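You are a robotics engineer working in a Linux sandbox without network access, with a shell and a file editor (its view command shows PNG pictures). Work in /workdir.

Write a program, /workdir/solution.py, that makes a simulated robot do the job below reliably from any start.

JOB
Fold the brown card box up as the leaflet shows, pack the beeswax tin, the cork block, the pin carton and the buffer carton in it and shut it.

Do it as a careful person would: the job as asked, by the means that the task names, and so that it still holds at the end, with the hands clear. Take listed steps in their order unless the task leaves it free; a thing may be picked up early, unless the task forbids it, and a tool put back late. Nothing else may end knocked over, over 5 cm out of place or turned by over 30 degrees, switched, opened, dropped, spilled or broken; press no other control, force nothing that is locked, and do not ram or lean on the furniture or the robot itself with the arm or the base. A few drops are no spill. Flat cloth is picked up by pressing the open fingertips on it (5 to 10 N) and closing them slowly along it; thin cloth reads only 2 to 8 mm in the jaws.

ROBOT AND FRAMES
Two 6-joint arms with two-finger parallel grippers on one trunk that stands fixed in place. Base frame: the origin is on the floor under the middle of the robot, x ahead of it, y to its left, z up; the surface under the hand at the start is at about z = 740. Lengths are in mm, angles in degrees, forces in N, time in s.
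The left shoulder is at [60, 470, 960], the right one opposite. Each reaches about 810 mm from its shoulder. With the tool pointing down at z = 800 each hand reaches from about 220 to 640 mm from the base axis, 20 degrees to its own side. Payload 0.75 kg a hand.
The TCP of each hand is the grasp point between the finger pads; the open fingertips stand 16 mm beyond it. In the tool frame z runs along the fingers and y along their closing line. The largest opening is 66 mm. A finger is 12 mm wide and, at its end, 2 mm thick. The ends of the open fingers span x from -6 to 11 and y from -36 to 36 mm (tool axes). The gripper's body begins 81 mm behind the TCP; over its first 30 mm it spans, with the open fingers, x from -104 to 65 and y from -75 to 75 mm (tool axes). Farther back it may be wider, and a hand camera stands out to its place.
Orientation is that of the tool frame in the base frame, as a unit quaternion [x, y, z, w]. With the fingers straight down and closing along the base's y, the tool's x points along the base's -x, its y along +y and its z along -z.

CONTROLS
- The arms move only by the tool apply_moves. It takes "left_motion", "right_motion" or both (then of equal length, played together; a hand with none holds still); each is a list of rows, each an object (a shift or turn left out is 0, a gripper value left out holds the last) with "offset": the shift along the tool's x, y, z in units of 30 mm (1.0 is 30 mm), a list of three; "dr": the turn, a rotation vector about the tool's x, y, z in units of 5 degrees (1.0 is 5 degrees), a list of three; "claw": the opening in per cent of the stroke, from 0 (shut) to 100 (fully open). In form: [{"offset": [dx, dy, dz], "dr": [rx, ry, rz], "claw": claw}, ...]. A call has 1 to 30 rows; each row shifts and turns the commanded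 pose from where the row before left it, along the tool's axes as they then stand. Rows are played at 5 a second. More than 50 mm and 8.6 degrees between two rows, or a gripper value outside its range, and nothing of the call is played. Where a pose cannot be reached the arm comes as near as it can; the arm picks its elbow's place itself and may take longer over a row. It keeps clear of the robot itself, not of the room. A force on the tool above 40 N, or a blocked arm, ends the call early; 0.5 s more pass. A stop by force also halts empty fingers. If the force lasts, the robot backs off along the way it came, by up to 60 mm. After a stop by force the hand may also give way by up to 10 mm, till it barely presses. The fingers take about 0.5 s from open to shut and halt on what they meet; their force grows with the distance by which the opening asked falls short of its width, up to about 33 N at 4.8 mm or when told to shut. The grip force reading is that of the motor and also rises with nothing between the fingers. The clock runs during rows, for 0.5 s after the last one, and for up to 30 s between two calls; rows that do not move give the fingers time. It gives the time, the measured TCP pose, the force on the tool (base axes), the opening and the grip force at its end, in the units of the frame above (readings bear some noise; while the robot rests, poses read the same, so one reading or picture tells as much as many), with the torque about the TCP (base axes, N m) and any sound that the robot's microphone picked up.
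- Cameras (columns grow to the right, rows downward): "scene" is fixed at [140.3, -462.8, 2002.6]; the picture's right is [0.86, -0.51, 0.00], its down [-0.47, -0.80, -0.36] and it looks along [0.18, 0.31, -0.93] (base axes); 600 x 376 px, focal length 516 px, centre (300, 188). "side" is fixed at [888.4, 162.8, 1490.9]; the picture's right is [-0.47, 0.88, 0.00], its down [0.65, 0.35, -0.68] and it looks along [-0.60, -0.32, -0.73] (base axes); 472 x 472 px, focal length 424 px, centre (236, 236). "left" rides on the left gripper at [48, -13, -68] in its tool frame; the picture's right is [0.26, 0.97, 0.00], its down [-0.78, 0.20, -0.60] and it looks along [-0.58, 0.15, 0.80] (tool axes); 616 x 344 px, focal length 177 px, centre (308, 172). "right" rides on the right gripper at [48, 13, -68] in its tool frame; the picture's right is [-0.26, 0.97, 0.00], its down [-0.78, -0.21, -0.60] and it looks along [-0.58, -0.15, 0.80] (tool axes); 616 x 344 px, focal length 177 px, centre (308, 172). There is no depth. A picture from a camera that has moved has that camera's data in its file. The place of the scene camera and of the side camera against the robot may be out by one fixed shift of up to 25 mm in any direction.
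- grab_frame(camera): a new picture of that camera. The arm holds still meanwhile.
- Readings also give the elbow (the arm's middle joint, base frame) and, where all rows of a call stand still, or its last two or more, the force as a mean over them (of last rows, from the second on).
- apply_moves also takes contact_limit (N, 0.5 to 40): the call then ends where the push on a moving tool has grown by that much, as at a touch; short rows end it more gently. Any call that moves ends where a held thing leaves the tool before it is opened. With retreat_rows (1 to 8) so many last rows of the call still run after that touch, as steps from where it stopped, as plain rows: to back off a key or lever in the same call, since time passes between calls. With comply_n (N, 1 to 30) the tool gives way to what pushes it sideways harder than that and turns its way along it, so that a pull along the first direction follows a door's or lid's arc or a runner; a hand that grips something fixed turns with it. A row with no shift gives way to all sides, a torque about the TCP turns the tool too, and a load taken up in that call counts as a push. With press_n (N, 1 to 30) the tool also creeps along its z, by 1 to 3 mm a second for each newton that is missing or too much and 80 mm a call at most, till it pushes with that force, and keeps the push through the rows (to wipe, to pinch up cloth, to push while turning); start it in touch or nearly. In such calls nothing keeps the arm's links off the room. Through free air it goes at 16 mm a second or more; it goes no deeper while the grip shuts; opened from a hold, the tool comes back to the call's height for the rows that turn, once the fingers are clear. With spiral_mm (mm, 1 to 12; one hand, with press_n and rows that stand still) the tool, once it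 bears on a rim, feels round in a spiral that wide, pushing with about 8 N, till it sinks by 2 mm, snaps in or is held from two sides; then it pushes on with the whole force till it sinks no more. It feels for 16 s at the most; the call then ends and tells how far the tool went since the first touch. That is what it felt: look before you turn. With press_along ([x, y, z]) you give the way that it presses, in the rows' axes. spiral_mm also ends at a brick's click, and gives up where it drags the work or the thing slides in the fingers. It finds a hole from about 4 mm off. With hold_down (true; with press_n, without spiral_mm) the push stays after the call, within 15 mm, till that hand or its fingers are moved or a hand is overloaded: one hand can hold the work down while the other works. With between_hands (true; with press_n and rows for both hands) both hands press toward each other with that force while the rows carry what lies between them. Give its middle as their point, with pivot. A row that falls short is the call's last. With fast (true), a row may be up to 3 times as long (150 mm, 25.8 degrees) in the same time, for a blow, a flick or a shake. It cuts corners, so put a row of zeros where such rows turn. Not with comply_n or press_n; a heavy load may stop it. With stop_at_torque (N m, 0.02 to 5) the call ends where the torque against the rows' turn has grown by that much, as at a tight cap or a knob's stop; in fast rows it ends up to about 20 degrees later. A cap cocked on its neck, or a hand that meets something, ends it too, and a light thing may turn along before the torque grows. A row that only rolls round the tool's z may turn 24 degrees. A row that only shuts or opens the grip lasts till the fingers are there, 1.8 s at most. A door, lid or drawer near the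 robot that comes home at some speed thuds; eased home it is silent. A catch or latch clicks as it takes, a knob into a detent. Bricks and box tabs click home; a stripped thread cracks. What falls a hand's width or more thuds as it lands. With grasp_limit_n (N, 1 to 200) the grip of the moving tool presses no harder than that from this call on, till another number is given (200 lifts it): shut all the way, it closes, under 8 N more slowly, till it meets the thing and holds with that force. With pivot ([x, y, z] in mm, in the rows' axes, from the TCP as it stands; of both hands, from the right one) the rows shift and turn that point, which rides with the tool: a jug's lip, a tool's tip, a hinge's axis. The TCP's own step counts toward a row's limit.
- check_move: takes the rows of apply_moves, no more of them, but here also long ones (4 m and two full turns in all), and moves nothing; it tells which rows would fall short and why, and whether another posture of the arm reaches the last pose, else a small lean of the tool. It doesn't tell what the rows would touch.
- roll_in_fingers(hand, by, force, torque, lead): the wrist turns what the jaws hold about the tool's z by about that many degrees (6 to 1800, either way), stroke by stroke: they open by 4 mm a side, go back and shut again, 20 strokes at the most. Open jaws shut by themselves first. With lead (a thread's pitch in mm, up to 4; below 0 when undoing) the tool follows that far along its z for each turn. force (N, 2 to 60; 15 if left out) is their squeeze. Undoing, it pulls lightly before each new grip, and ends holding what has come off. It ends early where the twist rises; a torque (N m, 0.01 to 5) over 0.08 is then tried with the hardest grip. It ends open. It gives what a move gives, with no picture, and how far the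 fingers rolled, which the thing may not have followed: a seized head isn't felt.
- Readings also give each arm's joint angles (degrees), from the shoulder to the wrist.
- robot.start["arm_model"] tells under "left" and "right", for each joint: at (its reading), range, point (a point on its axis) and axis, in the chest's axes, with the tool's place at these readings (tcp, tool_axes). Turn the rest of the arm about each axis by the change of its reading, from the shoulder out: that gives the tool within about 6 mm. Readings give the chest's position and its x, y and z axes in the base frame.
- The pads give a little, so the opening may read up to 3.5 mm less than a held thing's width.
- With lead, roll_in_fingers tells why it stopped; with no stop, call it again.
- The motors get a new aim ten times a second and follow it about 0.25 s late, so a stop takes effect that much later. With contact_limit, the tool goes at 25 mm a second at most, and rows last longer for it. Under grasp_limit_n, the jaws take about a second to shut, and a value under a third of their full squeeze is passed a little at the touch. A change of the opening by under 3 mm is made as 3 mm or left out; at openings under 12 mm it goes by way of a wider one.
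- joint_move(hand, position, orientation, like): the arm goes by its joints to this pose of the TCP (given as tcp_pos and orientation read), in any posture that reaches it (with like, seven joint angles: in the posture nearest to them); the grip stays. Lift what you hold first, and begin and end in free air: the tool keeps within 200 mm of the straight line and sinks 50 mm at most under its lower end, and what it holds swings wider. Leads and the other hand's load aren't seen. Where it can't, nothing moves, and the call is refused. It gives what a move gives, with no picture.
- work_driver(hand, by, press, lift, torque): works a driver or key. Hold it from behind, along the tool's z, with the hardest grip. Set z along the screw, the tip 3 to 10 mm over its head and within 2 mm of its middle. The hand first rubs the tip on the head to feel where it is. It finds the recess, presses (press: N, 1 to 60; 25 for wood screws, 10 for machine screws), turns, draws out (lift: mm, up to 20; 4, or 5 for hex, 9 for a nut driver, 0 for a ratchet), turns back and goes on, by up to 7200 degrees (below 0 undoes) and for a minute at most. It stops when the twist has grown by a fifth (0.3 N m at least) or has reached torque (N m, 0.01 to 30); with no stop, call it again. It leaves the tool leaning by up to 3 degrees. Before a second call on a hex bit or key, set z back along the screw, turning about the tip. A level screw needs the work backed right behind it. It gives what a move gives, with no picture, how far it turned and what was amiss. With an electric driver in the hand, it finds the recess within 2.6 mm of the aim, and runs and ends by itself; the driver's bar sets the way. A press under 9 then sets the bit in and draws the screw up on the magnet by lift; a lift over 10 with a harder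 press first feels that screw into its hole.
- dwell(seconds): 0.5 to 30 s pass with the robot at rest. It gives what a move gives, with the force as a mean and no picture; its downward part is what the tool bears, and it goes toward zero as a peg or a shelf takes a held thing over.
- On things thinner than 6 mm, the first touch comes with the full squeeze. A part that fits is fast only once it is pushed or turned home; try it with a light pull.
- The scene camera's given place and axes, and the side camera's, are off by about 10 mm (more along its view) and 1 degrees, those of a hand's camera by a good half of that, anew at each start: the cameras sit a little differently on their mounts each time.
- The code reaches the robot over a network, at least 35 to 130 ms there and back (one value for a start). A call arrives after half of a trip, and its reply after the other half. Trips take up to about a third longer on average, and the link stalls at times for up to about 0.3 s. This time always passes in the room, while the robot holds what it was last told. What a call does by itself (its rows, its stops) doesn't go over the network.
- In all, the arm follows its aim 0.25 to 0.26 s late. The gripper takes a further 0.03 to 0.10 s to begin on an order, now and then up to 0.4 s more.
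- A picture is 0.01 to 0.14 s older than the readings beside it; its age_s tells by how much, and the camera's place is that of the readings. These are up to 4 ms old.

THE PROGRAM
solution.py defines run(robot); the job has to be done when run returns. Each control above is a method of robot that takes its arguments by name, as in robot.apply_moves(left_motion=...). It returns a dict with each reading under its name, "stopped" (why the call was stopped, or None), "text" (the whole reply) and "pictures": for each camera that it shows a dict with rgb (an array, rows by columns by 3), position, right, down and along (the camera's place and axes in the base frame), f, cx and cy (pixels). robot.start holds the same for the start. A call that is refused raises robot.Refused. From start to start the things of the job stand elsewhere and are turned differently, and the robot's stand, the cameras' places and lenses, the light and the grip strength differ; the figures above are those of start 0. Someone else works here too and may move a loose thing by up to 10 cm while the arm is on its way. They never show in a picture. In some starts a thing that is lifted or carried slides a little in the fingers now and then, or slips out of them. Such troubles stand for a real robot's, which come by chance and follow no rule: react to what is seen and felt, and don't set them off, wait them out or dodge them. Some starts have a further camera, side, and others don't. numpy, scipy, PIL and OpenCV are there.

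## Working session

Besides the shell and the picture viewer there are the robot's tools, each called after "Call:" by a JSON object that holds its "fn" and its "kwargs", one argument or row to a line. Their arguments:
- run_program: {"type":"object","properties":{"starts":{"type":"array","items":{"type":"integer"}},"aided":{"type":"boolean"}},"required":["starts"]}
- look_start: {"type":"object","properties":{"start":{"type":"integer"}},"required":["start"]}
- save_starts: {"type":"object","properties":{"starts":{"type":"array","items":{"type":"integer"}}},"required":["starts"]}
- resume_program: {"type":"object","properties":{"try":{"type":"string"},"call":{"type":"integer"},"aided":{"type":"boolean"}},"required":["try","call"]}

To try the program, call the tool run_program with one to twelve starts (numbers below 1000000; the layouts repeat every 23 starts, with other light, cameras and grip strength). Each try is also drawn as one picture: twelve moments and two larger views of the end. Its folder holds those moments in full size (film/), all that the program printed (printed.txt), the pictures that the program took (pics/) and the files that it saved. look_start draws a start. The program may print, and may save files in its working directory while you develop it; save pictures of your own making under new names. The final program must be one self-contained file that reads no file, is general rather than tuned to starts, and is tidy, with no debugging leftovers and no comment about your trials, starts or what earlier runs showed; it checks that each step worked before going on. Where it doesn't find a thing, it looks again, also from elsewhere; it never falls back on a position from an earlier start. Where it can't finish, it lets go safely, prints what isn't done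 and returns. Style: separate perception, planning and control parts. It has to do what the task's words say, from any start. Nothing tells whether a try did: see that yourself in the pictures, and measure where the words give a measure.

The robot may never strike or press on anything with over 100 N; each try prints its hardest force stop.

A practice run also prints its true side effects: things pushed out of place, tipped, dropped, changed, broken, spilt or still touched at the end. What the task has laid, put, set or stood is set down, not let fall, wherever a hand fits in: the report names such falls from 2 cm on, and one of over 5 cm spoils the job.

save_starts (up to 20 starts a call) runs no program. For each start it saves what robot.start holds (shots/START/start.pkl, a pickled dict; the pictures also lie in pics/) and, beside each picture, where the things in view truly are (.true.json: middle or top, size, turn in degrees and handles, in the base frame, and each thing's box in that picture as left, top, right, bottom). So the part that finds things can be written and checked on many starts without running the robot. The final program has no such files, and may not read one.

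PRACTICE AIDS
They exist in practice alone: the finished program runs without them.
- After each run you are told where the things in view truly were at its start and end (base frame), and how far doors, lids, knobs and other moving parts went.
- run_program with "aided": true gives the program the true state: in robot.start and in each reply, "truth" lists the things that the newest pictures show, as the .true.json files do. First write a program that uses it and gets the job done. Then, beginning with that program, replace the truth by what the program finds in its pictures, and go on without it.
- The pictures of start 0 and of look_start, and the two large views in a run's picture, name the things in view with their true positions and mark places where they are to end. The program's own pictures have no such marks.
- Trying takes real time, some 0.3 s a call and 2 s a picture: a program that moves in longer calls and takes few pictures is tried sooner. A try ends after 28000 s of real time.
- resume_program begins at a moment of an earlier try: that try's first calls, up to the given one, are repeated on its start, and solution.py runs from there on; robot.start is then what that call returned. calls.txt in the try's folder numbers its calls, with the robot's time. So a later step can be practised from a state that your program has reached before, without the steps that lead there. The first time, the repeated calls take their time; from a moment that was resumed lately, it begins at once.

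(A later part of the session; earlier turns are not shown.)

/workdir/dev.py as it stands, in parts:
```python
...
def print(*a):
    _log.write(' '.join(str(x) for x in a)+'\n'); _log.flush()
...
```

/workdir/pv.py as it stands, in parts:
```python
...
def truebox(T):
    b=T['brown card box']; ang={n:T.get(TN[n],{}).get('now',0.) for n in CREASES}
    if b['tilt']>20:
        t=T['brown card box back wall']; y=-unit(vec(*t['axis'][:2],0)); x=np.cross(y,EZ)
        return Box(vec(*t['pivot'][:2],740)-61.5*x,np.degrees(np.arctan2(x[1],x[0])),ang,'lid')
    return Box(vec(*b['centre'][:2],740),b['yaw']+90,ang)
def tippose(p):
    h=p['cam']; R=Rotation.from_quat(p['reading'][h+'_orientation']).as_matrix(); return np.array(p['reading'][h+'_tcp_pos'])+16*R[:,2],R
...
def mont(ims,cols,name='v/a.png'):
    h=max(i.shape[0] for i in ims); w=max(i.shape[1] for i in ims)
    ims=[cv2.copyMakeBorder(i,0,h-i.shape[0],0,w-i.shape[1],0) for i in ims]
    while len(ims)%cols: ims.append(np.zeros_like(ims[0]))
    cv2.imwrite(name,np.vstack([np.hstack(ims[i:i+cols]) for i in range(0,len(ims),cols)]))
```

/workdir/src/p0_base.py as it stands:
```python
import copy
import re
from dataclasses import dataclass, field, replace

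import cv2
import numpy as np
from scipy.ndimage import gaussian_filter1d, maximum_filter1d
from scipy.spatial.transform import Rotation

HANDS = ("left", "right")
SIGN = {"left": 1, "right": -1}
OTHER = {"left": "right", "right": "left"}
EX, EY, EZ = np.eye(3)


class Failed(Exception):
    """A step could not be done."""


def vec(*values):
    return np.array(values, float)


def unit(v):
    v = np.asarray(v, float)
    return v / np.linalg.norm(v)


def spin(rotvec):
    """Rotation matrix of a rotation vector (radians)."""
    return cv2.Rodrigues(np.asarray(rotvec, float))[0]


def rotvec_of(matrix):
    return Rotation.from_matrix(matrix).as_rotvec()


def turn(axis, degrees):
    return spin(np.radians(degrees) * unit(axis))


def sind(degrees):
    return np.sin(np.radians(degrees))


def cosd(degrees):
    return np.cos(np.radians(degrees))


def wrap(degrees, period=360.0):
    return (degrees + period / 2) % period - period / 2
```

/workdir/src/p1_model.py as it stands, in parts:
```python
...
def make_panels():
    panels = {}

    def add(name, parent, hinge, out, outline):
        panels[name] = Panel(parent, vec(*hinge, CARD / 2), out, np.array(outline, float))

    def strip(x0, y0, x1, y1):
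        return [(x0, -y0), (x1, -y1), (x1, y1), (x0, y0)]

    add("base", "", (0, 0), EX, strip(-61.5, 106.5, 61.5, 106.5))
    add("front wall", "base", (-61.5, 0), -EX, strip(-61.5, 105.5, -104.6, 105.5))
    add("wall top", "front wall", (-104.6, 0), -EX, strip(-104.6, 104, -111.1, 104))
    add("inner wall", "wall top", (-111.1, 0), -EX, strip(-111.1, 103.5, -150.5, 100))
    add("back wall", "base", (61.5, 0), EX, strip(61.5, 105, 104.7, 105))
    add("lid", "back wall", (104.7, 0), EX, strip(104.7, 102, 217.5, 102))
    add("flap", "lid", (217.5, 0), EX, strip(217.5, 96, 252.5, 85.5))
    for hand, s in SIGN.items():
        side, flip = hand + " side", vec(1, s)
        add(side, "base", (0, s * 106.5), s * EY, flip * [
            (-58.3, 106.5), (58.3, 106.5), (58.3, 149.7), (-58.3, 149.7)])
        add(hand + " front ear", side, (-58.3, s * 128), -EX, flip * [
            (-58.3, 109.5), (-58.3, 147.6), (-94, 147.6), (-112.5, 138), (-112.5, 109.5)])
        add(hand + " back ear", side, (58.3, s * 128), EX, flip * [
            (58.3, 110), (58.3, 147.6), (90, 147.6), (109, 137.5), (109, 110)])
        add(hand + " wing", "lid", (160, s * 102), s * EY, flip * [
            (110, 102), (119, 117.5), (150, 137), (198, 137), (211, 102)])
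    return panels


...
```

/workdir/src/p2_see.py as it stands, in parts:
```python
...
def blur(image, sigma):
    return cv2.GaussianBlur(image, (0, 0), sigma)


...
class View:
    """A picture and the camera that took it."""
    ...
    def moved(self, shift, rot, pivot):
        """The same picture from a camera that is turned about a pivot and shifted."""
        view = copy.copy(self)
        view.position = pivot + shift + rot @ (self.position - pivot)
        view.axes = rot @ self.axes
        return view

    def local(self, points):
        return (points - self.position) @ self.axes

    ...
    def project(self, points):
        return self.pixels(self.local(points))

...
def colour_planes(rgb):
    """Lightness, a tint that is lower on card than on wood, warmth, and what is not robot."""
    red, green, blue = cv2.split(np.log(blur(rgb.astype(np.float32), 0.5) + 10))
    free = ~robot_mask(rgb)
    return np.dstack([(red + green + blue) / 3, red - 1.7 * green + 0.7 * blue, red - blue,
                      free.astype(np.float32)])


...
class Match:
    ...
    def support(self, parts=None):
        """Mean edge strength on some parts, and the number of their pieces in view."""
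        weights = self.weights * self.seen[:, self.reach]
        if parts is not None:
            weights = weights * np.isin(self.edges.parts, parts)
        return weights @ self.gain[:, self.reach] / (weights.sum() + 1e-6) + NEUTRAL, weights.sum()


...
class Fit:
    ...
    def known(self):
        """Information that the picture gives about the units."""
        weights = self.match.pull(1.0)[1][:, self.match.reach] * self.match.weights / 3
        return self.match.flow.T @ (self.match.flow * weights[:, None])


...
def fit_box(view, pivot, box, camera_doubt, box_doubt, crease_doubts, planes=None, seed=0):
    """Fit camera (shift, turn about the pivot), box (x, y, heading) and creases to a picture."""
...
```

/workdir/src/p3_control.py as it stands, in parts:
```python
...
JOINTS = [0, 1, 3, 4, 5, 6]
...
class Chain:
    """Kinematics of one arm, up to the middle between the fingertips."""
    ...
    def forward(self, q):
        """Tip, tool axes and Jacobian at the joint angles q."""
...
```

View /workdir/v/a.png

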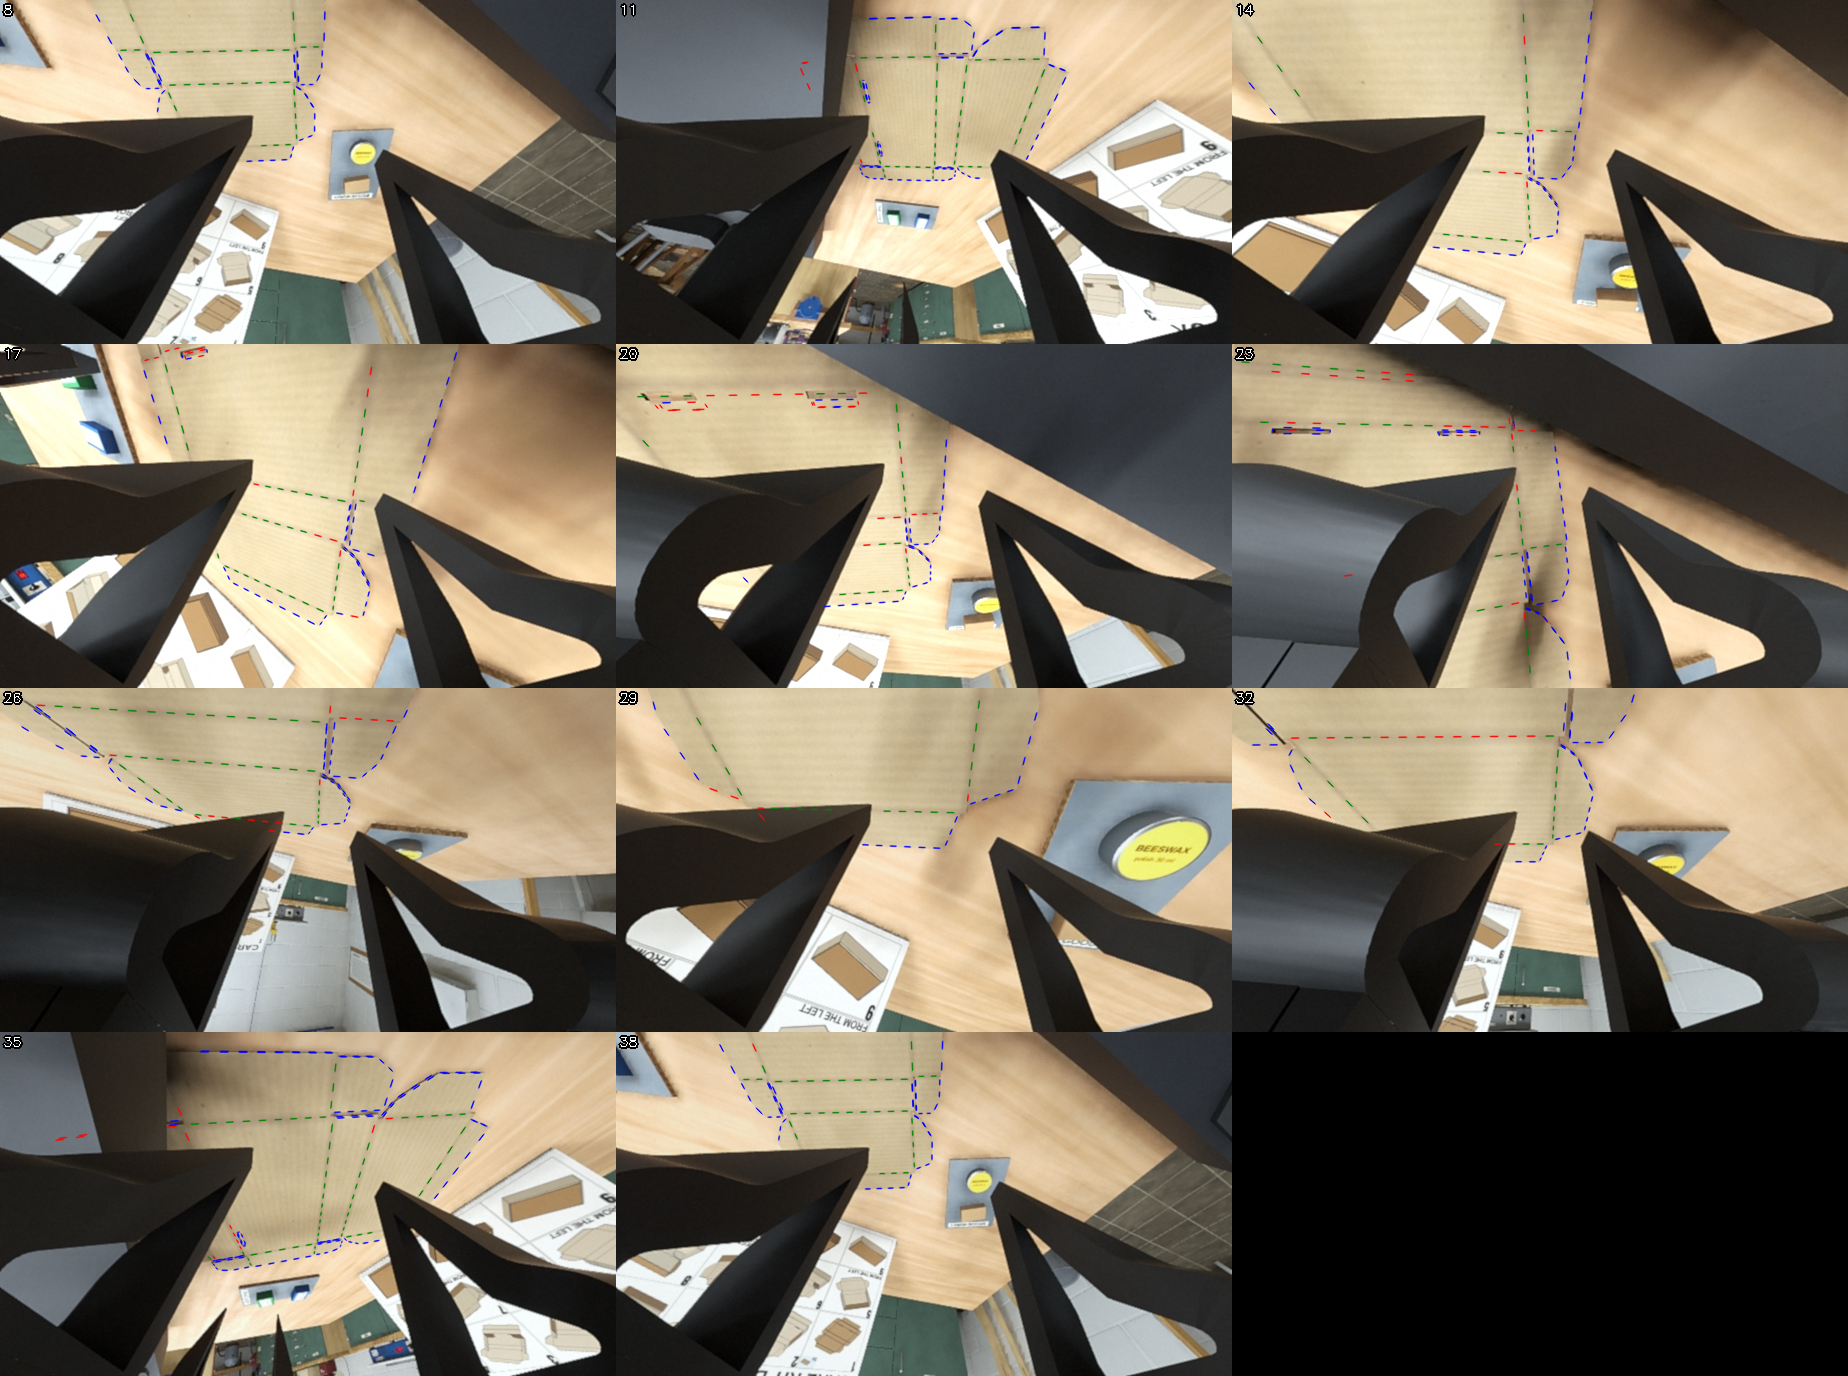

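```bash
cd /workdir && cat > t5.py <<'E'
from pv import *
out=[]; sc=3.5
X,Y=np.meshgrid(np.arange(-170,265,1/sc),np.arange(165,-165,-1/sc)); acc=np.zeros(X.shape+(3,)); W=np.zeros(X.shape)
for s in (0,2,6,10,16,21):
    P=pickle.load(open('runs/068_start%s/pics.pkl'%s,'rb'))
    for p in P[3:]:
        v=View(p['pic']); tip,R=tippose(p); m=colour_planes(v.rgb); b=truebox(p['truth'])
        f=fit_box(v,tip,b,[8,8,8,3,3,3],[.01,.01,.01],{},m)
        out.append(dict(s=s,n=p['n'],h=p['cam'],val=f.values[:6],info=f.known()[:6,:6]/np.outer([8,8,8,3,3,3],[8,8,8,3,3,3]),sup=f.match.support(),worth=f.worth,reading=p['reading'],pic={k:v for k,v in p['pic'].items() if k!='rgb'},box=(b.origin,b.heading)))
        if f.match.support()[0]>0.56 and len(sys.argv)>1:
            pts=b.origin+np.stack([X,Y,0*X+3],-1)@b.rot.T; mv=f.match.view; px=mv.project(pts).astype(np.float32)
            im=cv2.remap(m,px,None,cv2.INTER_LINEAR); d=np.linalg.norm(pts-mv.position,axis=-1); cs=(mv.position[2]-743)/d
            w=(im[...,3]>0.99)*(100/d)**4*cs**3*(mv.local(pts)[...,2]>20); ok=(im[...,3]>0.99).astype(np.float32)
            lo=blur(im[...,:3]*ok[...,None],25)/(blur(ok,25)[...,None]+1e-3); w=w*blur(ok,8)**8
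            acc+=w[...,None]*(im[...,:3]-lo); W+=w
    print(s,' '.join('%.2f'%o['sup'][0] for o in out if o['s']==s))
pickle.dump(out,open('fits.pkl','wb'))
if len(sys.argv)>1:
    a=acc/(W[...,None]+1e-9); im=np.clip(np.dstack([150+500*a[...,0]-1500*a[...,1],150+500*a[...,0],150+500*a[...,0]+1500*a[...,1]]),0,255).astype(np.uint8)
    pt=lambda q:(int((q[0]+170)*sc*16),int((165-q[1])*sc*16))
    for a0,a1 in [(c[1],c[2]) for c in CUTS]+[(e[0][:2],e[1][:2]) for e in CREASES.values()]:
        n=int(np.linalg.norm(a1-a0)/3)+1
        for t in np.linspace(0,1,n+1): cv2.circle(im,pt(a0+t*(a1-a0)),14,(0,255,0),-1,cv2.LINE_AA,4)
    cv2.imwrite('v/a.png',im)
E
python t5.py 1
```

```text
0 0.73 0.76 0.65 0.67 0.66 0.68 0.65 0.66 0.61 0.60 0.55 0.59 0.67 0.73 0.67 0.71 0.61 0.64 0.61 0.65 0.74 0.76
2 0.70 0.71 0.58 0.64 0.61 0.65 0.55 0.65 0.58 0.58 0.55 0.58 0.63 0.67 0.57 0.60 0.56 0.56 0.71 0.72
6 0.76 0.68 0.67 0.61 0.66 0.63 0.65 0.61 0.63 0.65 0.57 0.49 0.71 0.62 0.72 0.68 0.68 0.62 0.64 0.57 0.75 0.65
10 0.67 0.72 0.66 0.66 0.61 0.64 0.57 0.60 0.58 0.58 0.51 0.55 0.59 0.68 0.63 0.67 0.57 0.69 0.62 0.61 0.66 0.74
16 0.68 0.75 0.55 0.67 0.63 0.63 0.61 0.62 0.56 0.59 0.57 0.56 0.64 0.67 0.67 0.66 0.64 0.60 0.58 0.60 0.68 0.74
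21 0.65 0.73 0.63 0.64 0.64 0.62 0.61 0.61 0.57 0.55 0.52 0.53 0.65 0.70 0.61 0.69 0.63 0.67 0.64 0.61 0.62 0.72
```

View /workdir/v/a.png

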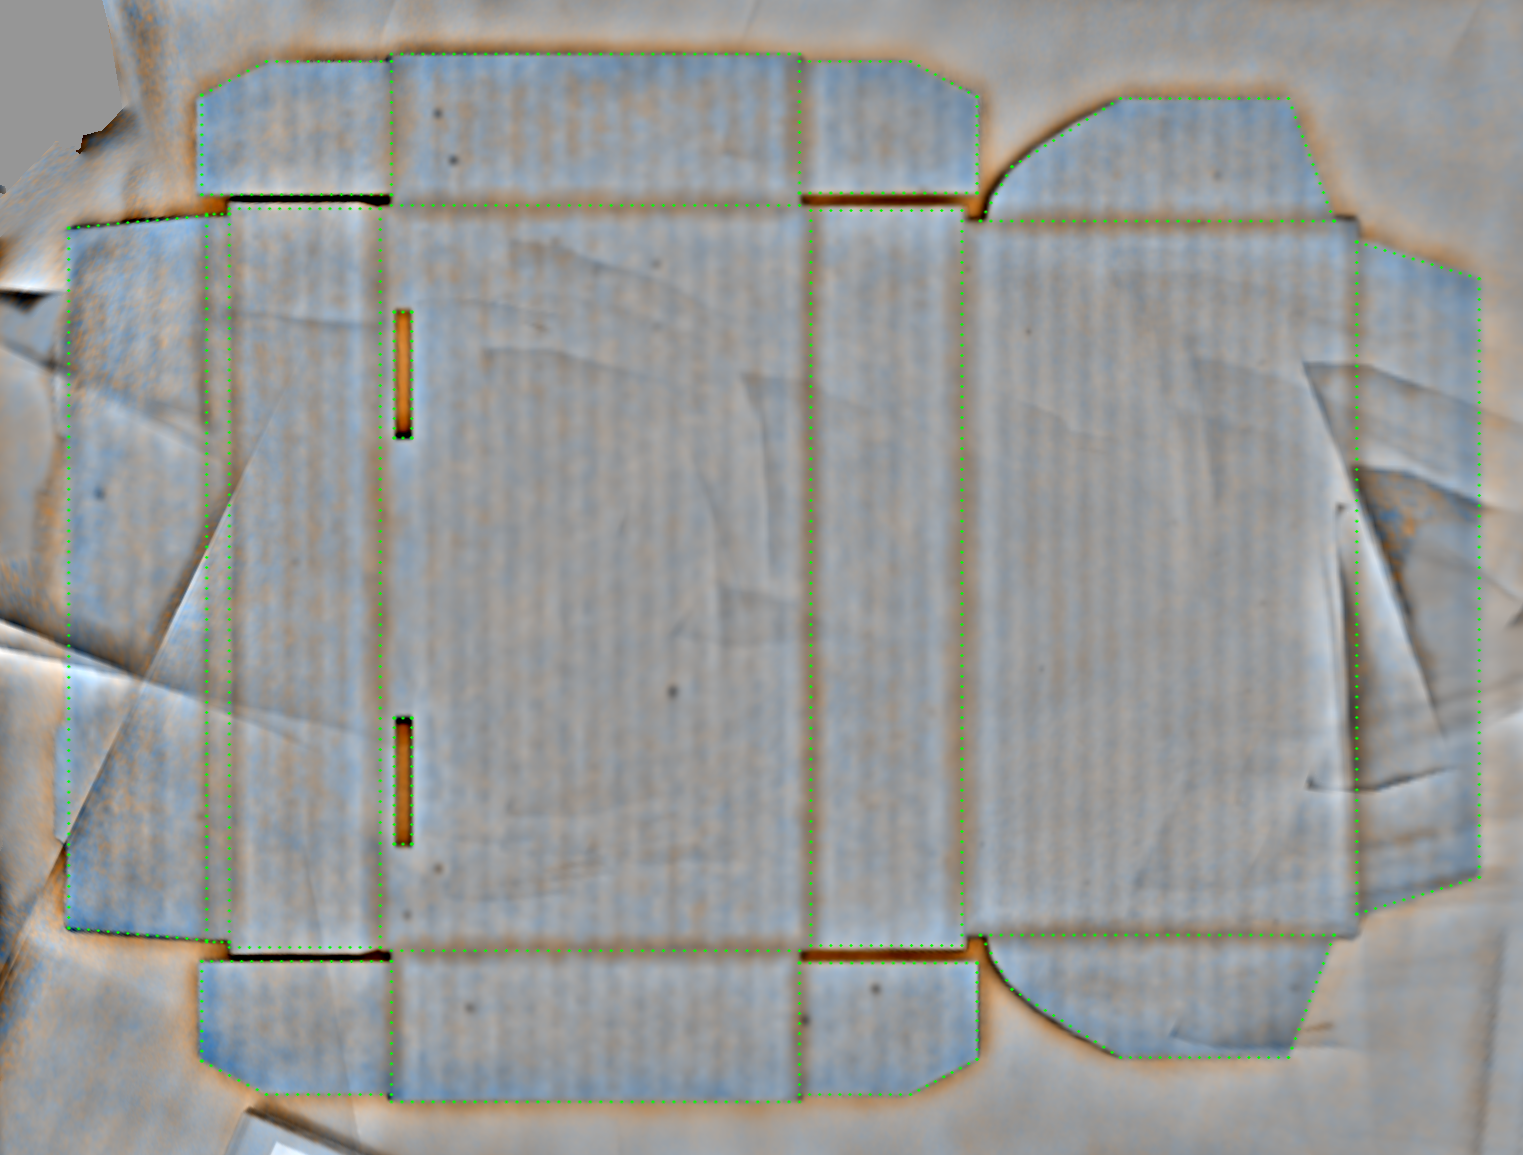

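```bash
cd /workdir && sed -i 's/strip(-61.5, 105.5, -104.6, 105.5)/strip(-61.5, 106.5, -104.6, 106.5)/; s/strip(61.5, 105, 104.7, 105)/strip(61.5, 105.5, 104.7, 105.5)/' src/p1_model.py && cat > t6.py <<'E'
from pv import *
from p3_control import Chain,JOINTS
O=pickle.load(open('fits.pkl','rb')); m=pickle.load(open('shots/0/start.pkl','rb'))
CH={h:Chain(m['arm_model'][h],np.array(m['chest position'])) for h in HANDS}
def design(o):
    h=o['h']; r=o['reading']; q=np.radians(np.array(r[h+'_joint angles'])[JOINTS]); tip,R,J=CH[h].forward(q)
    Jd=np.vstack([J[:3]*np.pi/180,J[3:]])   # per degree
    c=np.array(o['pic']['position'])-tip
    M=np.zeros((6,6)); M[:3,:3]=R; M[3:,3:]=R; M[:3,3:]=np.column_stack([np.radians(np.cross(R[:,k],-c)) for k in range(3)])
    com=-110*R[:,2]; tau=np.array([-(J[2,i]+np.cross(J[3:,i],com)[2]) for i in range(6)])  # lever mm
    return Jd,M,tau,q
def solve(os_,mode,verbose=False):
    A=[];Wt=[];y=[]
    for o in os_:
        Jd,M,tau,q=design(o); cols=[Jd*1.5,M*[3.5,3.5,3.5,.4,.4,.4]]
        if 'g' in mode: cols.append(Jd*tau*[0,1/400,1/300,1/100,1/100,0])
        if 'p' in mode: cols.append(Jd*np.tanh(tau/8)*0.5)
        if 's' in mode: cols.append(Jd*(q-q.mean()*0-CH[o['h']].rest)*0.6)
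        if 'b' in mode:
            B=np.zeros((6,3)); B[0,0]=B[1,1]=1; d=tippose(dict(cam=o['h'],reading=o['reading']))[0]-o['box'][0]; B[:3,2]=np.radians(np.cross(EZ,d)); B[5,2]=1; cols.append(B*[.4,.4,.3])
        A.append(np.hstack(cols)); S=np.diag([1/64]*3+[1/9]*3); cov=np.linalg.inv(o['info']+S*0.01); 
        yy=o['val']+cov@S@o['val']*0
        Wt.append(np.linalg.inv(cov+np.diag([1,1,1,.1,.1,.1]))); y.append(yy)
    k=np.ones(len(A))
    for it in range(6):
        N=np.eye(A[0].shape[1])+sum(w*a.T@W@a for a,W,w in zip(A,Wt,k)); x=np.linalg.solve(N,sum(w*a.T@W@v for a,W,v,w in zip(A,Wt,y,k)))
        res=[v-a@x for a,v in zip(A,y)]; chi=np.array([r@W@r for r,W in zip(res,Wt)]); k=1/(1+chi/15)
    if verbose:
        for o,r,c in zip(os_,res,chi): print(o['n'],o['val'],r,'%.0f'%c,np.degrees(design(o)[3]).round())
    return x,chi
if __name__=='__main__':
  for mode in ('b','bg','bp','bs','bgps'):
    cs=[]
    for s in (0,2,6,10,16,21):
        for h in HANDS:
            x,chi=solve([o for o in O if o['s']==s and o['h']==h],mode); cs+=list(chi)
            if mode=='b': print(s,h,x[:6]*1.5,x[6:12]*[3.5,3.5,3.5,.4,.4,.4],chi.round())
    print(mode,np.percentile(cs,[50,75,90]))
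  solve([o for o in O if o['s']==10 and o['h']=='left'],'b',True)
E
python t5.py >/dev/null; python t6.py
```

```text
0 left [-0.1  0.5 -0.6 -0.7  1.7  0.2] [-5.  -1.6  4.8 -0.   0.4  0. ] [0. 0. 1. 1. 0. 3. 1. 1. 1. 1. 0.]
0 right [-1.4  0.2 -0.7  2.8  1.9  0.3] [ 0.6  2.9  1.9 -0.7  0.3 -0. ] [1. 1. 2. 2. 2. 3. 1. 1. 1. 4. 1.]
2 left [ 0.1  0.  -0.  -0.3 -0.1 -0.5] [-4.1  1.2  0.8 -0.8 -0.8  0. ] [ 0.  3.  1. 19.  0.  1.  2.  1.  0.  1.]
2 right [ 1.1  0.5 -0.4 -2.4 -0.6  2.4] [-4.6  1.1  4.3  0.3  0.1  0.1] [0. 1. 0. 0. 0. 1. 0. 2. 2. 0.]
6 left [-0.2 -0.4  0.3  1.1 -0.3 -3.7] [ 3.5  0.9 -5.8 -0.4 -0.3  0.2] [0. 1. 1. 0. 0. 3. 0. 1. 0. 1. 1.]
6 right [ 0.3  0.8 -0.8 -3.6  2.5  0.5] [ 0.7  0.3 -3.1 -0.1 -0.2  0. ] [3. 3. 1. 4. 1. 9. 5. 3. 1. 5. 3.]
10 left [-1.4  0.6 -0.5  0.4  2.8 -0.4] [-5.7 -4.1  2.4  0.1  0.3  0.1] [1. 0. 1. 1. 1. 2. 1. 7. 1. 2. 1.]
10 right [ 0.4  0.3 -0.4 -2.2  1.4 -3. ] [ 4.8 10.8 -2.8 -0.9  0.  -0.3] [0. 1. 0. 0. 1. 5. 2. 3. 1. 2. 0.]
16 left [ 1.4  0.8 -0.6 -4.5  0.3 -1.8] [-5.6  1.4  0.5 -0.4 -0.1  0.1] [0. 2. 1. 2. 3. 5. 1. 2. 1. 6. 0.]
16 right [ 0.3  0.4 -0.6 -2.2  1.5  1.2] [-5.1  0.6  1.9  0.4 -0.5  0.1] [1. 1. 2. 2. 0. 5. 2. 1. 1. 2. 1.]
21 left [-0.4 -0.5 -0.1  1.6  0.6  0.4] [ 14.7  -5.7 -16.3   0.2   0.3  -0. ] [2. 1. 1. 2. 1. 6. 1. 1. 1. 2. 2.]
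21 right [-0.8 -0.   0.4  1.4  0.2 -4.3] [ 3.2  0.5  5.5 -0.   0.4 -0.3] [0. 0. 1. 1. 3. 1. 2. 1. 1. 2. 0.]
b [1.2 1.9 3.2]
bg [1.  1.7 2.6]
bp [1.1 1.9 3. ]
bs [0.9 1.4 2.4]
bgps [0.8 1.4 2.3]
8 [ 7.6  6.7 -5.6  2.2  1.4  0.2] [-3.9 -1.6 -0.8  0.2 -0.8  0.1] 1 [57. 24. 67.  1. 89. 67.]
11 [ 3.5  4.7 -5.6  2.6  2.  -0. ] [ 0.5 -0.2 -0.4  0.   0.1 -0.1] 0 [ 61.  18.  80.   3.  72. -20.]
14 [11.4  7.6 -3.9  2.4  2.1  0.3] [-0.9 -0.1  1.8  0.2  0.2  0.1] 1 [ 63.  26. 101.   4.  44.  70.]
17 [10.6  3.8 -5.9  1.4  2.6 -0.6] [ 0.5  0.4 -0.2 -0.   0.2 -0. ] 1 [ 61.  23. 113.  32.  18.  43.]
20 [14.4  9.5 -4.7  2.5  1.6  0.5] [0.4 0.9 0.3 0.  0.1 0.1] 1 [72. 30. 89. -0. 61. 83.]
23 [ 8.1  4.6 -2.5  1.2  2.4 -0.8] [-0.3 -1.1  0.5  0.6 -0.2  0.1] 2 [51. 48. 70. 37. 87. 50.]
26 [20.3 10.7  1.5  2.5 -0.2  2. ] [ 1.   0.2  0.5  0.1  0.  -0.1] 1 [ 80.  36.  92. -46.  62. 116.]
29 [ 7.8  4.6 -3.5  2.2  1.3 -0.5] [-1.8 -3.2  2.3  0.7 -1.3 -0.6] 7 [44. 39. 77.  6. 56. 51.]
32 [13.2  9.6 -4.7  2.5  1.1  1.1] [-0.8 -0.8 -0.1  0.1 -0.6  0. ] 1 [ 61.  34.  84. -16.  59.  79.]
35 [ 9.5  6.9 -6.1  3.3  1.   1.3] [1.2 0.2 0.6 0.3 0.3 0. ] 2 [ 74.  26.  98. -19.  46.   7.]
38 [ 6.9  6.3 -5.9  2.3  1.3  0.3] [-4.6 -2.  -1.1  0.2 -0.9  0.1] 1 [57. 24. 66.  0. 90. 67.]
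```

```bash
cd /workdir && cat > t4.py <<'E'
from pv import *
import json
for s in range(23):
    S=pickle.load(open('shots/%d/start.pkl'%s,'rb'))
    T={}
    for f in glob.glob('shots/%d/**/*.true.json'%s,recursive=True):
        j=json.load(open(f)); j=j if isinstance(j,list) else j.get('things',j)
        for t in j: T[t['name']]=t
    b=T['brown card box']
    print(s,S['chest position'],np.array(S['chest axes'])[[0,0,1],[1,2,2]].tolist(),b['foot_top_z'],b['centre'][:2],b['yaw']+90,[ (T[k]['centre'][:2],T[k]['yaw']) for k in('finish goods board','spare goods board') if k in T],list(S['pictures']), S['pictures']['left']['f'],np.round(S['left_tcp_pos']),np.round(S['right_tcp_pos']))
print([k for k in T if 'box' not in k])
E
python t4.py | sed 's/\.0\b//g; s/, /,/g; s/'"'"'scene'"'"',//; s/'"'"'left'"'"'//; s/'"'"'right'"'"'//'; ls shots/3 shots/3/* | head -20
```

```text
0 [-0.2,0.1,960.1] [-0.0004,0,0] [740,743] [328,-99] 7 [([369,-373],100)] [,,'side'] 177.4 [ 282.   59. 1050.] [ 398. -281.  968.]
1 [-0,-0.1,960] [0,0,0] [740,743] [257,-84] -25 [([427,207],-47),([415,-395],-129)] [,,'side'] 177.4 [350.  34. 988.] [ 422. -332. 1020.]
2 [0,-0,959.9] [-0.0004,0,0] [740,743] [389,21] -6 [([455,-306],143)] [,,'side'] 177.4 [ 333.  116. 1019.] [ 369. -195. 1028.]
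3 [-0.1,0.1,960] [-0.0004,0,0] [740,743] [317,-69] -16 [([413,-366],28)] [,,'side'] 177.4 [ 280.   71. 1047.] [ 437. -347.  974.]
4 [-0,0.1,959.9] [-0.0004,0,0] [740,743] [364,-168] 2 [([379,168],-60)] [,,'side'] 177.4 [351. -10. 978.] [ 392. -319. 1055.]
5 [0.2,0.1,960.2] [-0.0004,0,0] [740,743] [261,-46] -9 [([396,-355],-115)] [,,'side'] 177.4 [ 285.   44. 1049.] [ 406. -295. 1010.]
6 [-0.2,0,959.8] [0,0,0] [740,743] [269,-83] -11 [([389,181],-144)] [,,'side'] 177.4 [350.  36. 967.] [ 318. -314. 1074.]
7 [0,0.1,960] [-0.0004,0,0] [740,743] [319,-68] -2 [([329,-357],-2)] [,,'side'] 177.4 [ 345.   71. 1037.] [ 368. -198. 1006.]
8 [0.2,0,960.1] [-0.0004,0,0] [740,743] [290,7] -13 [([387,275],-124),([415,-263],-105)] [,,'side'] 177.4 [380. 173. 981.] [ 389. -149.  946.]
9 [0,-0,960] [-0.0004,0,0] [740,743] [337,-117] 9 [([443,218],15)] [,,'side'] 177.4 [ 346.   68. 1028.] [ 355. -221. 1058.]
10 [-0.1,0.2,959.9] [0,0,0] [740,743] [280,-70] 26 [([431,260],116),([393,-348],-72)] [,,'side'] 177.4 [345.  69. 973.] [ 408. -245. 1024.]
11 [-0.1,0,960.1] [0,0,0] [740,743] [370,13] 23 [([518,-239],40)] [,,'side'] 177.4 [351. 226. 981.] [ 392. -140.  968.]
12 [0,0,960.2] [-0.0004,0,0] [740,743] [367,-39] -22 [([357,-324],-44)] [,,'side'] 177.4 [ 276.   87. 1056.] [ 371. -189.  981.]
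13 [0,0.1,959.8] [0,0,0] [740,743] [313,-140] 30 [([412,153],-103),([337,-388],78)] [,,'side'] 177.4 [ 286.   37. 1044.] [ 331. -345. 1074.]
14 [0.2,0.2,959.8] [0,0,0] [740,743] [322,-123] 8 [([355,212],2),([404,-361],-72)] [,,'side'] 177.4 [349.  48. 981.] [ 399. -374. 1024.]
15 [0.1,-0,960] [-0.0004,0,0] [740,743] [314,-58] 20 [([394,194],-84),([387,-395],-53)] [,,'side'] 177.4 [ 348.   57. 1031.] [ 449. -392.  998.]
16 [-0,0,959.8] [-0.0004,0,0] [740,743] [361,-98] 20 [([376,-367],177)] [,,'side'] 177.4 [ 287.   28. 1070.] [ 353. -222. 1057.]
17 [-0.1,0.1,960] [-0.0004,0,0] [740,743] [394,-70] 19 [([498,-310],-14)] [,,'side'] 177.4 [ 334.  116. 1014.] [ 369. -194.  988.]
18 [-0.3,0.1,960] [-0.0004,0,0] [740,743] [319,-54] 5 [([360,216],134)] [,,'side'] 177.4 [ 342.   88. 1022.] [ 354. -222. 1046.]
19 [-0.1,0.1,959.9] [0,0,0] [740,743] [401,5] -2 [] [,,'side'] 177.4 [ 333.  118. 1009.] [ 319. -151. 1023.]
20 [0.1,-0,960.1] [0,0,0] [740,743] [342,4] 26 [([422,313],144)] [,,'side'] 177.4 [391. 142. 946.] [ 337. -103. 1042.]
21 [-0,0,960] [-0.0004,0,0] [740,743] [281,-66] 20 [([336,227],-87),([303,-349],-167)] [,,'side'] 177.4 [ 346.   68. 1018.] [ 393. -291. 1019.]
22 [-0.1,-0,960] [-0.0004,0,0] [740,743] [354,11] -29 [([338,-265],-91)] [,,'side'] 177.4 [ 367.  199. 1024.] [281. -66. 946.]
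['beeswax tin','cork block','pin carton','buffer carton','spare goods board']
shots/3/start.pkl

shots/3:
pics
start.pkl

shots/3/pics:
000_left.json
000_left.png
000_left.true.json
000_right.json
000_right.png
000_right.true.json
000_scene.json
000_scene.png
000_scene.true.json
000_side.json
000_side.png
000_side.true.json
```

```bash
cd /workdir && cat >> pv.py <<'E'
import json
def shot(s):
    S=pickle.load(open('shots/%d/start.pkl'%s,'rb')); T={}
    for f in glob.glob('shots/%d/pics/*.true.json'%s):
        j=json.load(open(f)); j=j if isinstance(j,list) else j.get('things',j)
        for t in j: T[t['name']]=t
    return S,T
E
cat > t4.py <<'E'
from pv import *
ims=[]; sc=0.38
Y,X=np.meshgrid(np.arange(400,-520,-1/sc),np.arange(800,140,-1/sc))
for s in range(23):
    S,T=shot(s); v=View(S['pictures']['scene'])
    im=cv2.remap(v.rgb[...,::-1],v.project(np.dstack([X,Y,0*X+742])).astype(np.float32),None,cv2.INTER_CUBIC)
    pt=lambda p:(int((400-p[1])*sc),int((800-p[0])*sc))
    b=Box(vec(335,-60,740),0)
    for n,a,e,o in CUTS: cv2.line(im,pt(b.at(*a,0)),pt(b.at(*e,0)),(0,0,255))
    cv2.putText(im,str(s),(3,14),0,0.5,(0,0,255),2); ims.append(im)
mont(ims,5)
E
python t4.py
```

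```text
(no output)
```

View /workdir/v/a.png

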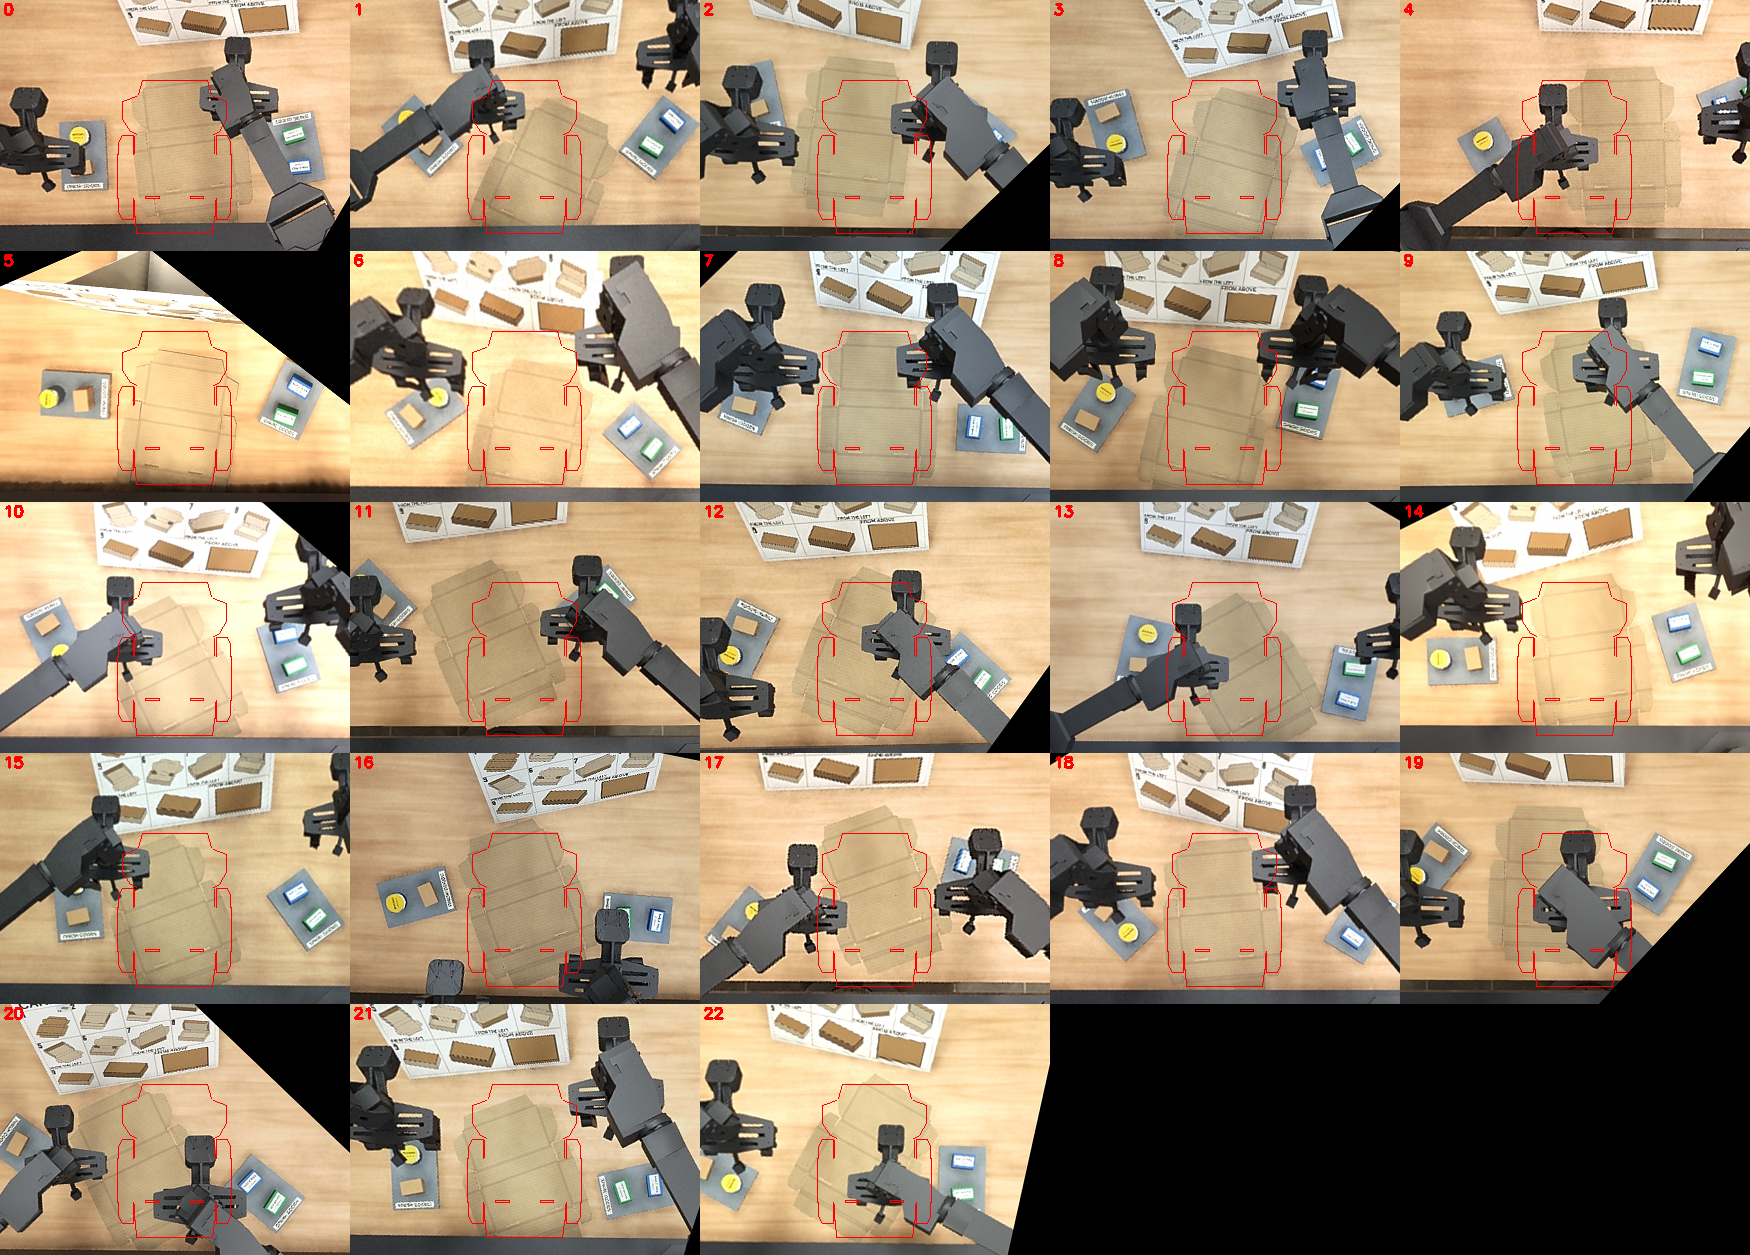

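```bash
cd /workdir && cat > t7.py <<'E'
from t6 import *
from scipy.optimize import least_squares
def corner(rgb,near,toward):
    u,v=np.round(near).astype(int)-30; patch=cv2.resize(rgb[v:v+60,u:u+60,0],None,fx=4,fy=4,interpolation=cv2.INTER_CUBIC)
    lo,hi=np.percentile(patch,[5,70]); dark=(patch<0.5*(lo+hi)).astype(np.uint8)
    n,lab,st,_=cv2.connectedComponentsWithStats(dark)
    pts=np.argwhere(lab==1+st[1:,4].argmax())[:,::-1]
    return (pts[(pts@toward).argmax()]+.5)/4-.5+[u,v]
D=[]
for s in (0,2,6,10,16,21):
    P=pickle.load(open('runs/068_start%s/pics.pkl'%s,'rb'))
    for h in HANDS:
        sg=SIGN[h]; got=[]
        for p in P[3:]:
            if p['cam']!=h or p['reading'][h+'_grip_width']<65.5: continue
            v=View(p['pic']); tip,R=tippose(p)
            got.append([corner(v.rgb,v.project(tip+R@vec(5.5,k*sg*33,0)),t*[sg,1]) for k,t in((-1,vec(1,-1)),(1,vec(-.2,-1)))])
        got=np.array(got).reshape(-1,4); med=np.median(got,0)
        x,_=solve([o for o in O if o['s']==s and o['h']==h],'b'); m=x[6:12]*[3.5,3.5,3.5,.4,.4,.4]
        v.position=R.T@(v.position-tip); v.axes=R.T@v.axes; v0=v; v=v.moved(m[:3],spin(np.radians(m[3:])),v.position)
        pred=np.r_[v.project(vec(5.5,-sg*33,0)),v.project(vec(5.5,sg*34,0))]
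        print(s,h,med,np.abs(got-med).max(1),'res',(med-pred)*[sg,1,sg,1],v0.position); D.append((v,sg,med))
def res(p): return np.concatenate([np.r_[v.project(p[:3]*[1,sg,1]),v.project(p[3:]*[1,sg,1])]-med for v,sg,med in D]+[(p-[5.5,-33,0,5.5,34,0])*[1,1,2,1,1,2]])
r=least_squares(res,[5.5,-33,0,5.5,34,0]); print(r.x,r.fun[:-6].std())
E
python t7.py
```

```text
0 left [245.5 118.1 379.4 151.9] [0.8 0.2 0.1 0.1] res [-3.4 -5.4 -0.4 -3.4] [ 47.2 -13.2 -84.2]
0 right [361.4 128.6 238.1 159.6] [0.5 0.2 0.  0.  0.2] res [-2.3 -6.5 -0.3 -4.5] [ 48.3  13.5 -84.7]
2 left [240.  110.1 369.8 142.4] [0.5 0.1 0.1 0.4 0.4 0.6] res [-2.3 -7.6  0.8 -5.6] [ 48.1 -12.6 -84.6]
2 right [371.4 117.4 237.1 149.9] [0.8 0.2 0.  0. ] res [-2.6 -3.8  1.7 -3.6] [ 47.   12.8 -84.6]
6 left [246.9 123.6 362.9 151.6] [ 0.5 26.   0.   0.2  0. ] res [ 0.7 -3.2  1.8 -2. ] [ 47.3 -12.2 -84.8]
6 right [368.9 121.1 248.9 150.1] [ 0.2 23.5  0.2  0.5  0.   0.2] res [-3.3 -4.9 -1.  -4.2] [ 47.9  12.5 -85. ]
10 left [251.9 115.6 382.9 149.4] [0.2 0.2 0.2 0.  0.2 0.2] res [-3.2 -7.2  1.  -4.4] [ 48.  -12.6 -84.5]
10 right [342.6 131.9 230.4 161.4] [0.2 0.2 0.  0.2 0. ] res [ 0.3 -6.9 -0.  -4.2] [ 47.1  13.  -84.6]
16 left [236.4 111.4 368.9 144.1] [0.2 0.2 0.5 0.2 0.2] res [-5.9 -2.4 -1.1 -1. ] [ 46.6 -12.  -85.2]
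16 right [371.2 111.  242.9 144.6] [ 0.1  0.1 18.   0.1  0.1  0.2] res [-1.9 -6.8 -0.6 -4.2] [ 47.9  12.1 -85.3]
21 left [256.9 133.4 365.6 159.4] [ 0.2 42.8  0.5  0.2  0.2] res [ 0.4 -4.  -0.1 -3.7] [ 40.1 -10.6 -75.5]
21 right [371.4 135.9 243.4 166.1] [ 0.  35.8 26.2  0.8  0.2  0.2  0.2] res [-1.1 -5.2  2.4 -3.1] [ 48.3  12.6 -84.9]
[  7.9 -34.2   0.2   7.4  33.4   0.4] 1.435632227193605
```

```bash
cd /workdir && cat > t4.py <<'E'
from pv import *
def col(v,p,r=1):
    u,w=v.project(np.array(p,float)).round().astype(int)
    if not(3<u<v.size[0]-3 and 3<w<v.size[1]-3): return None
    return np.median(v.rgb[w-r:w+r+1,u-r:u+r+1].reshape(-1,3),0)
ims=[]
for s in (0,2,6,10,16,21):
    P=pickle.load(open('runs/068_start%s/pics.pkl'%s,'rb')); v=View(P[0]['pic']); T=P[0]['truth']; row=[]
    for n in ('beeswax tin','cork block','pin carton','buffer carton'):
        u,w=v.project(np.array(T[n]['centre'],float)).round().astype(int); row.append(cv2.resize(cv2.copyMakeBorder(v.rgb,40,40,40,40,0)[w+10:w+70,u+10:u+70,::-1],None,fx=4,fy=4,interpolation=cv2.INTER_CUBIC))
    ims+=row
    for p in (P[3],P[4]):
        v=View(p['pic']); n='cork block' if p['cam']=='left' else 'pin carton'; u,w=v.project(np.array(T[n]['centre'],float)).round().astype(int).clip(60,[556,284]); ims.append(cv2.resize(v.rgb[w-60:w+60,u-60:u+60,::-1],None,fx=2,fy=2,interpolation=cv2.INTER_CUBIC))
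mont(ims,6)
E
python t4.py
```

```text
(no output)
```

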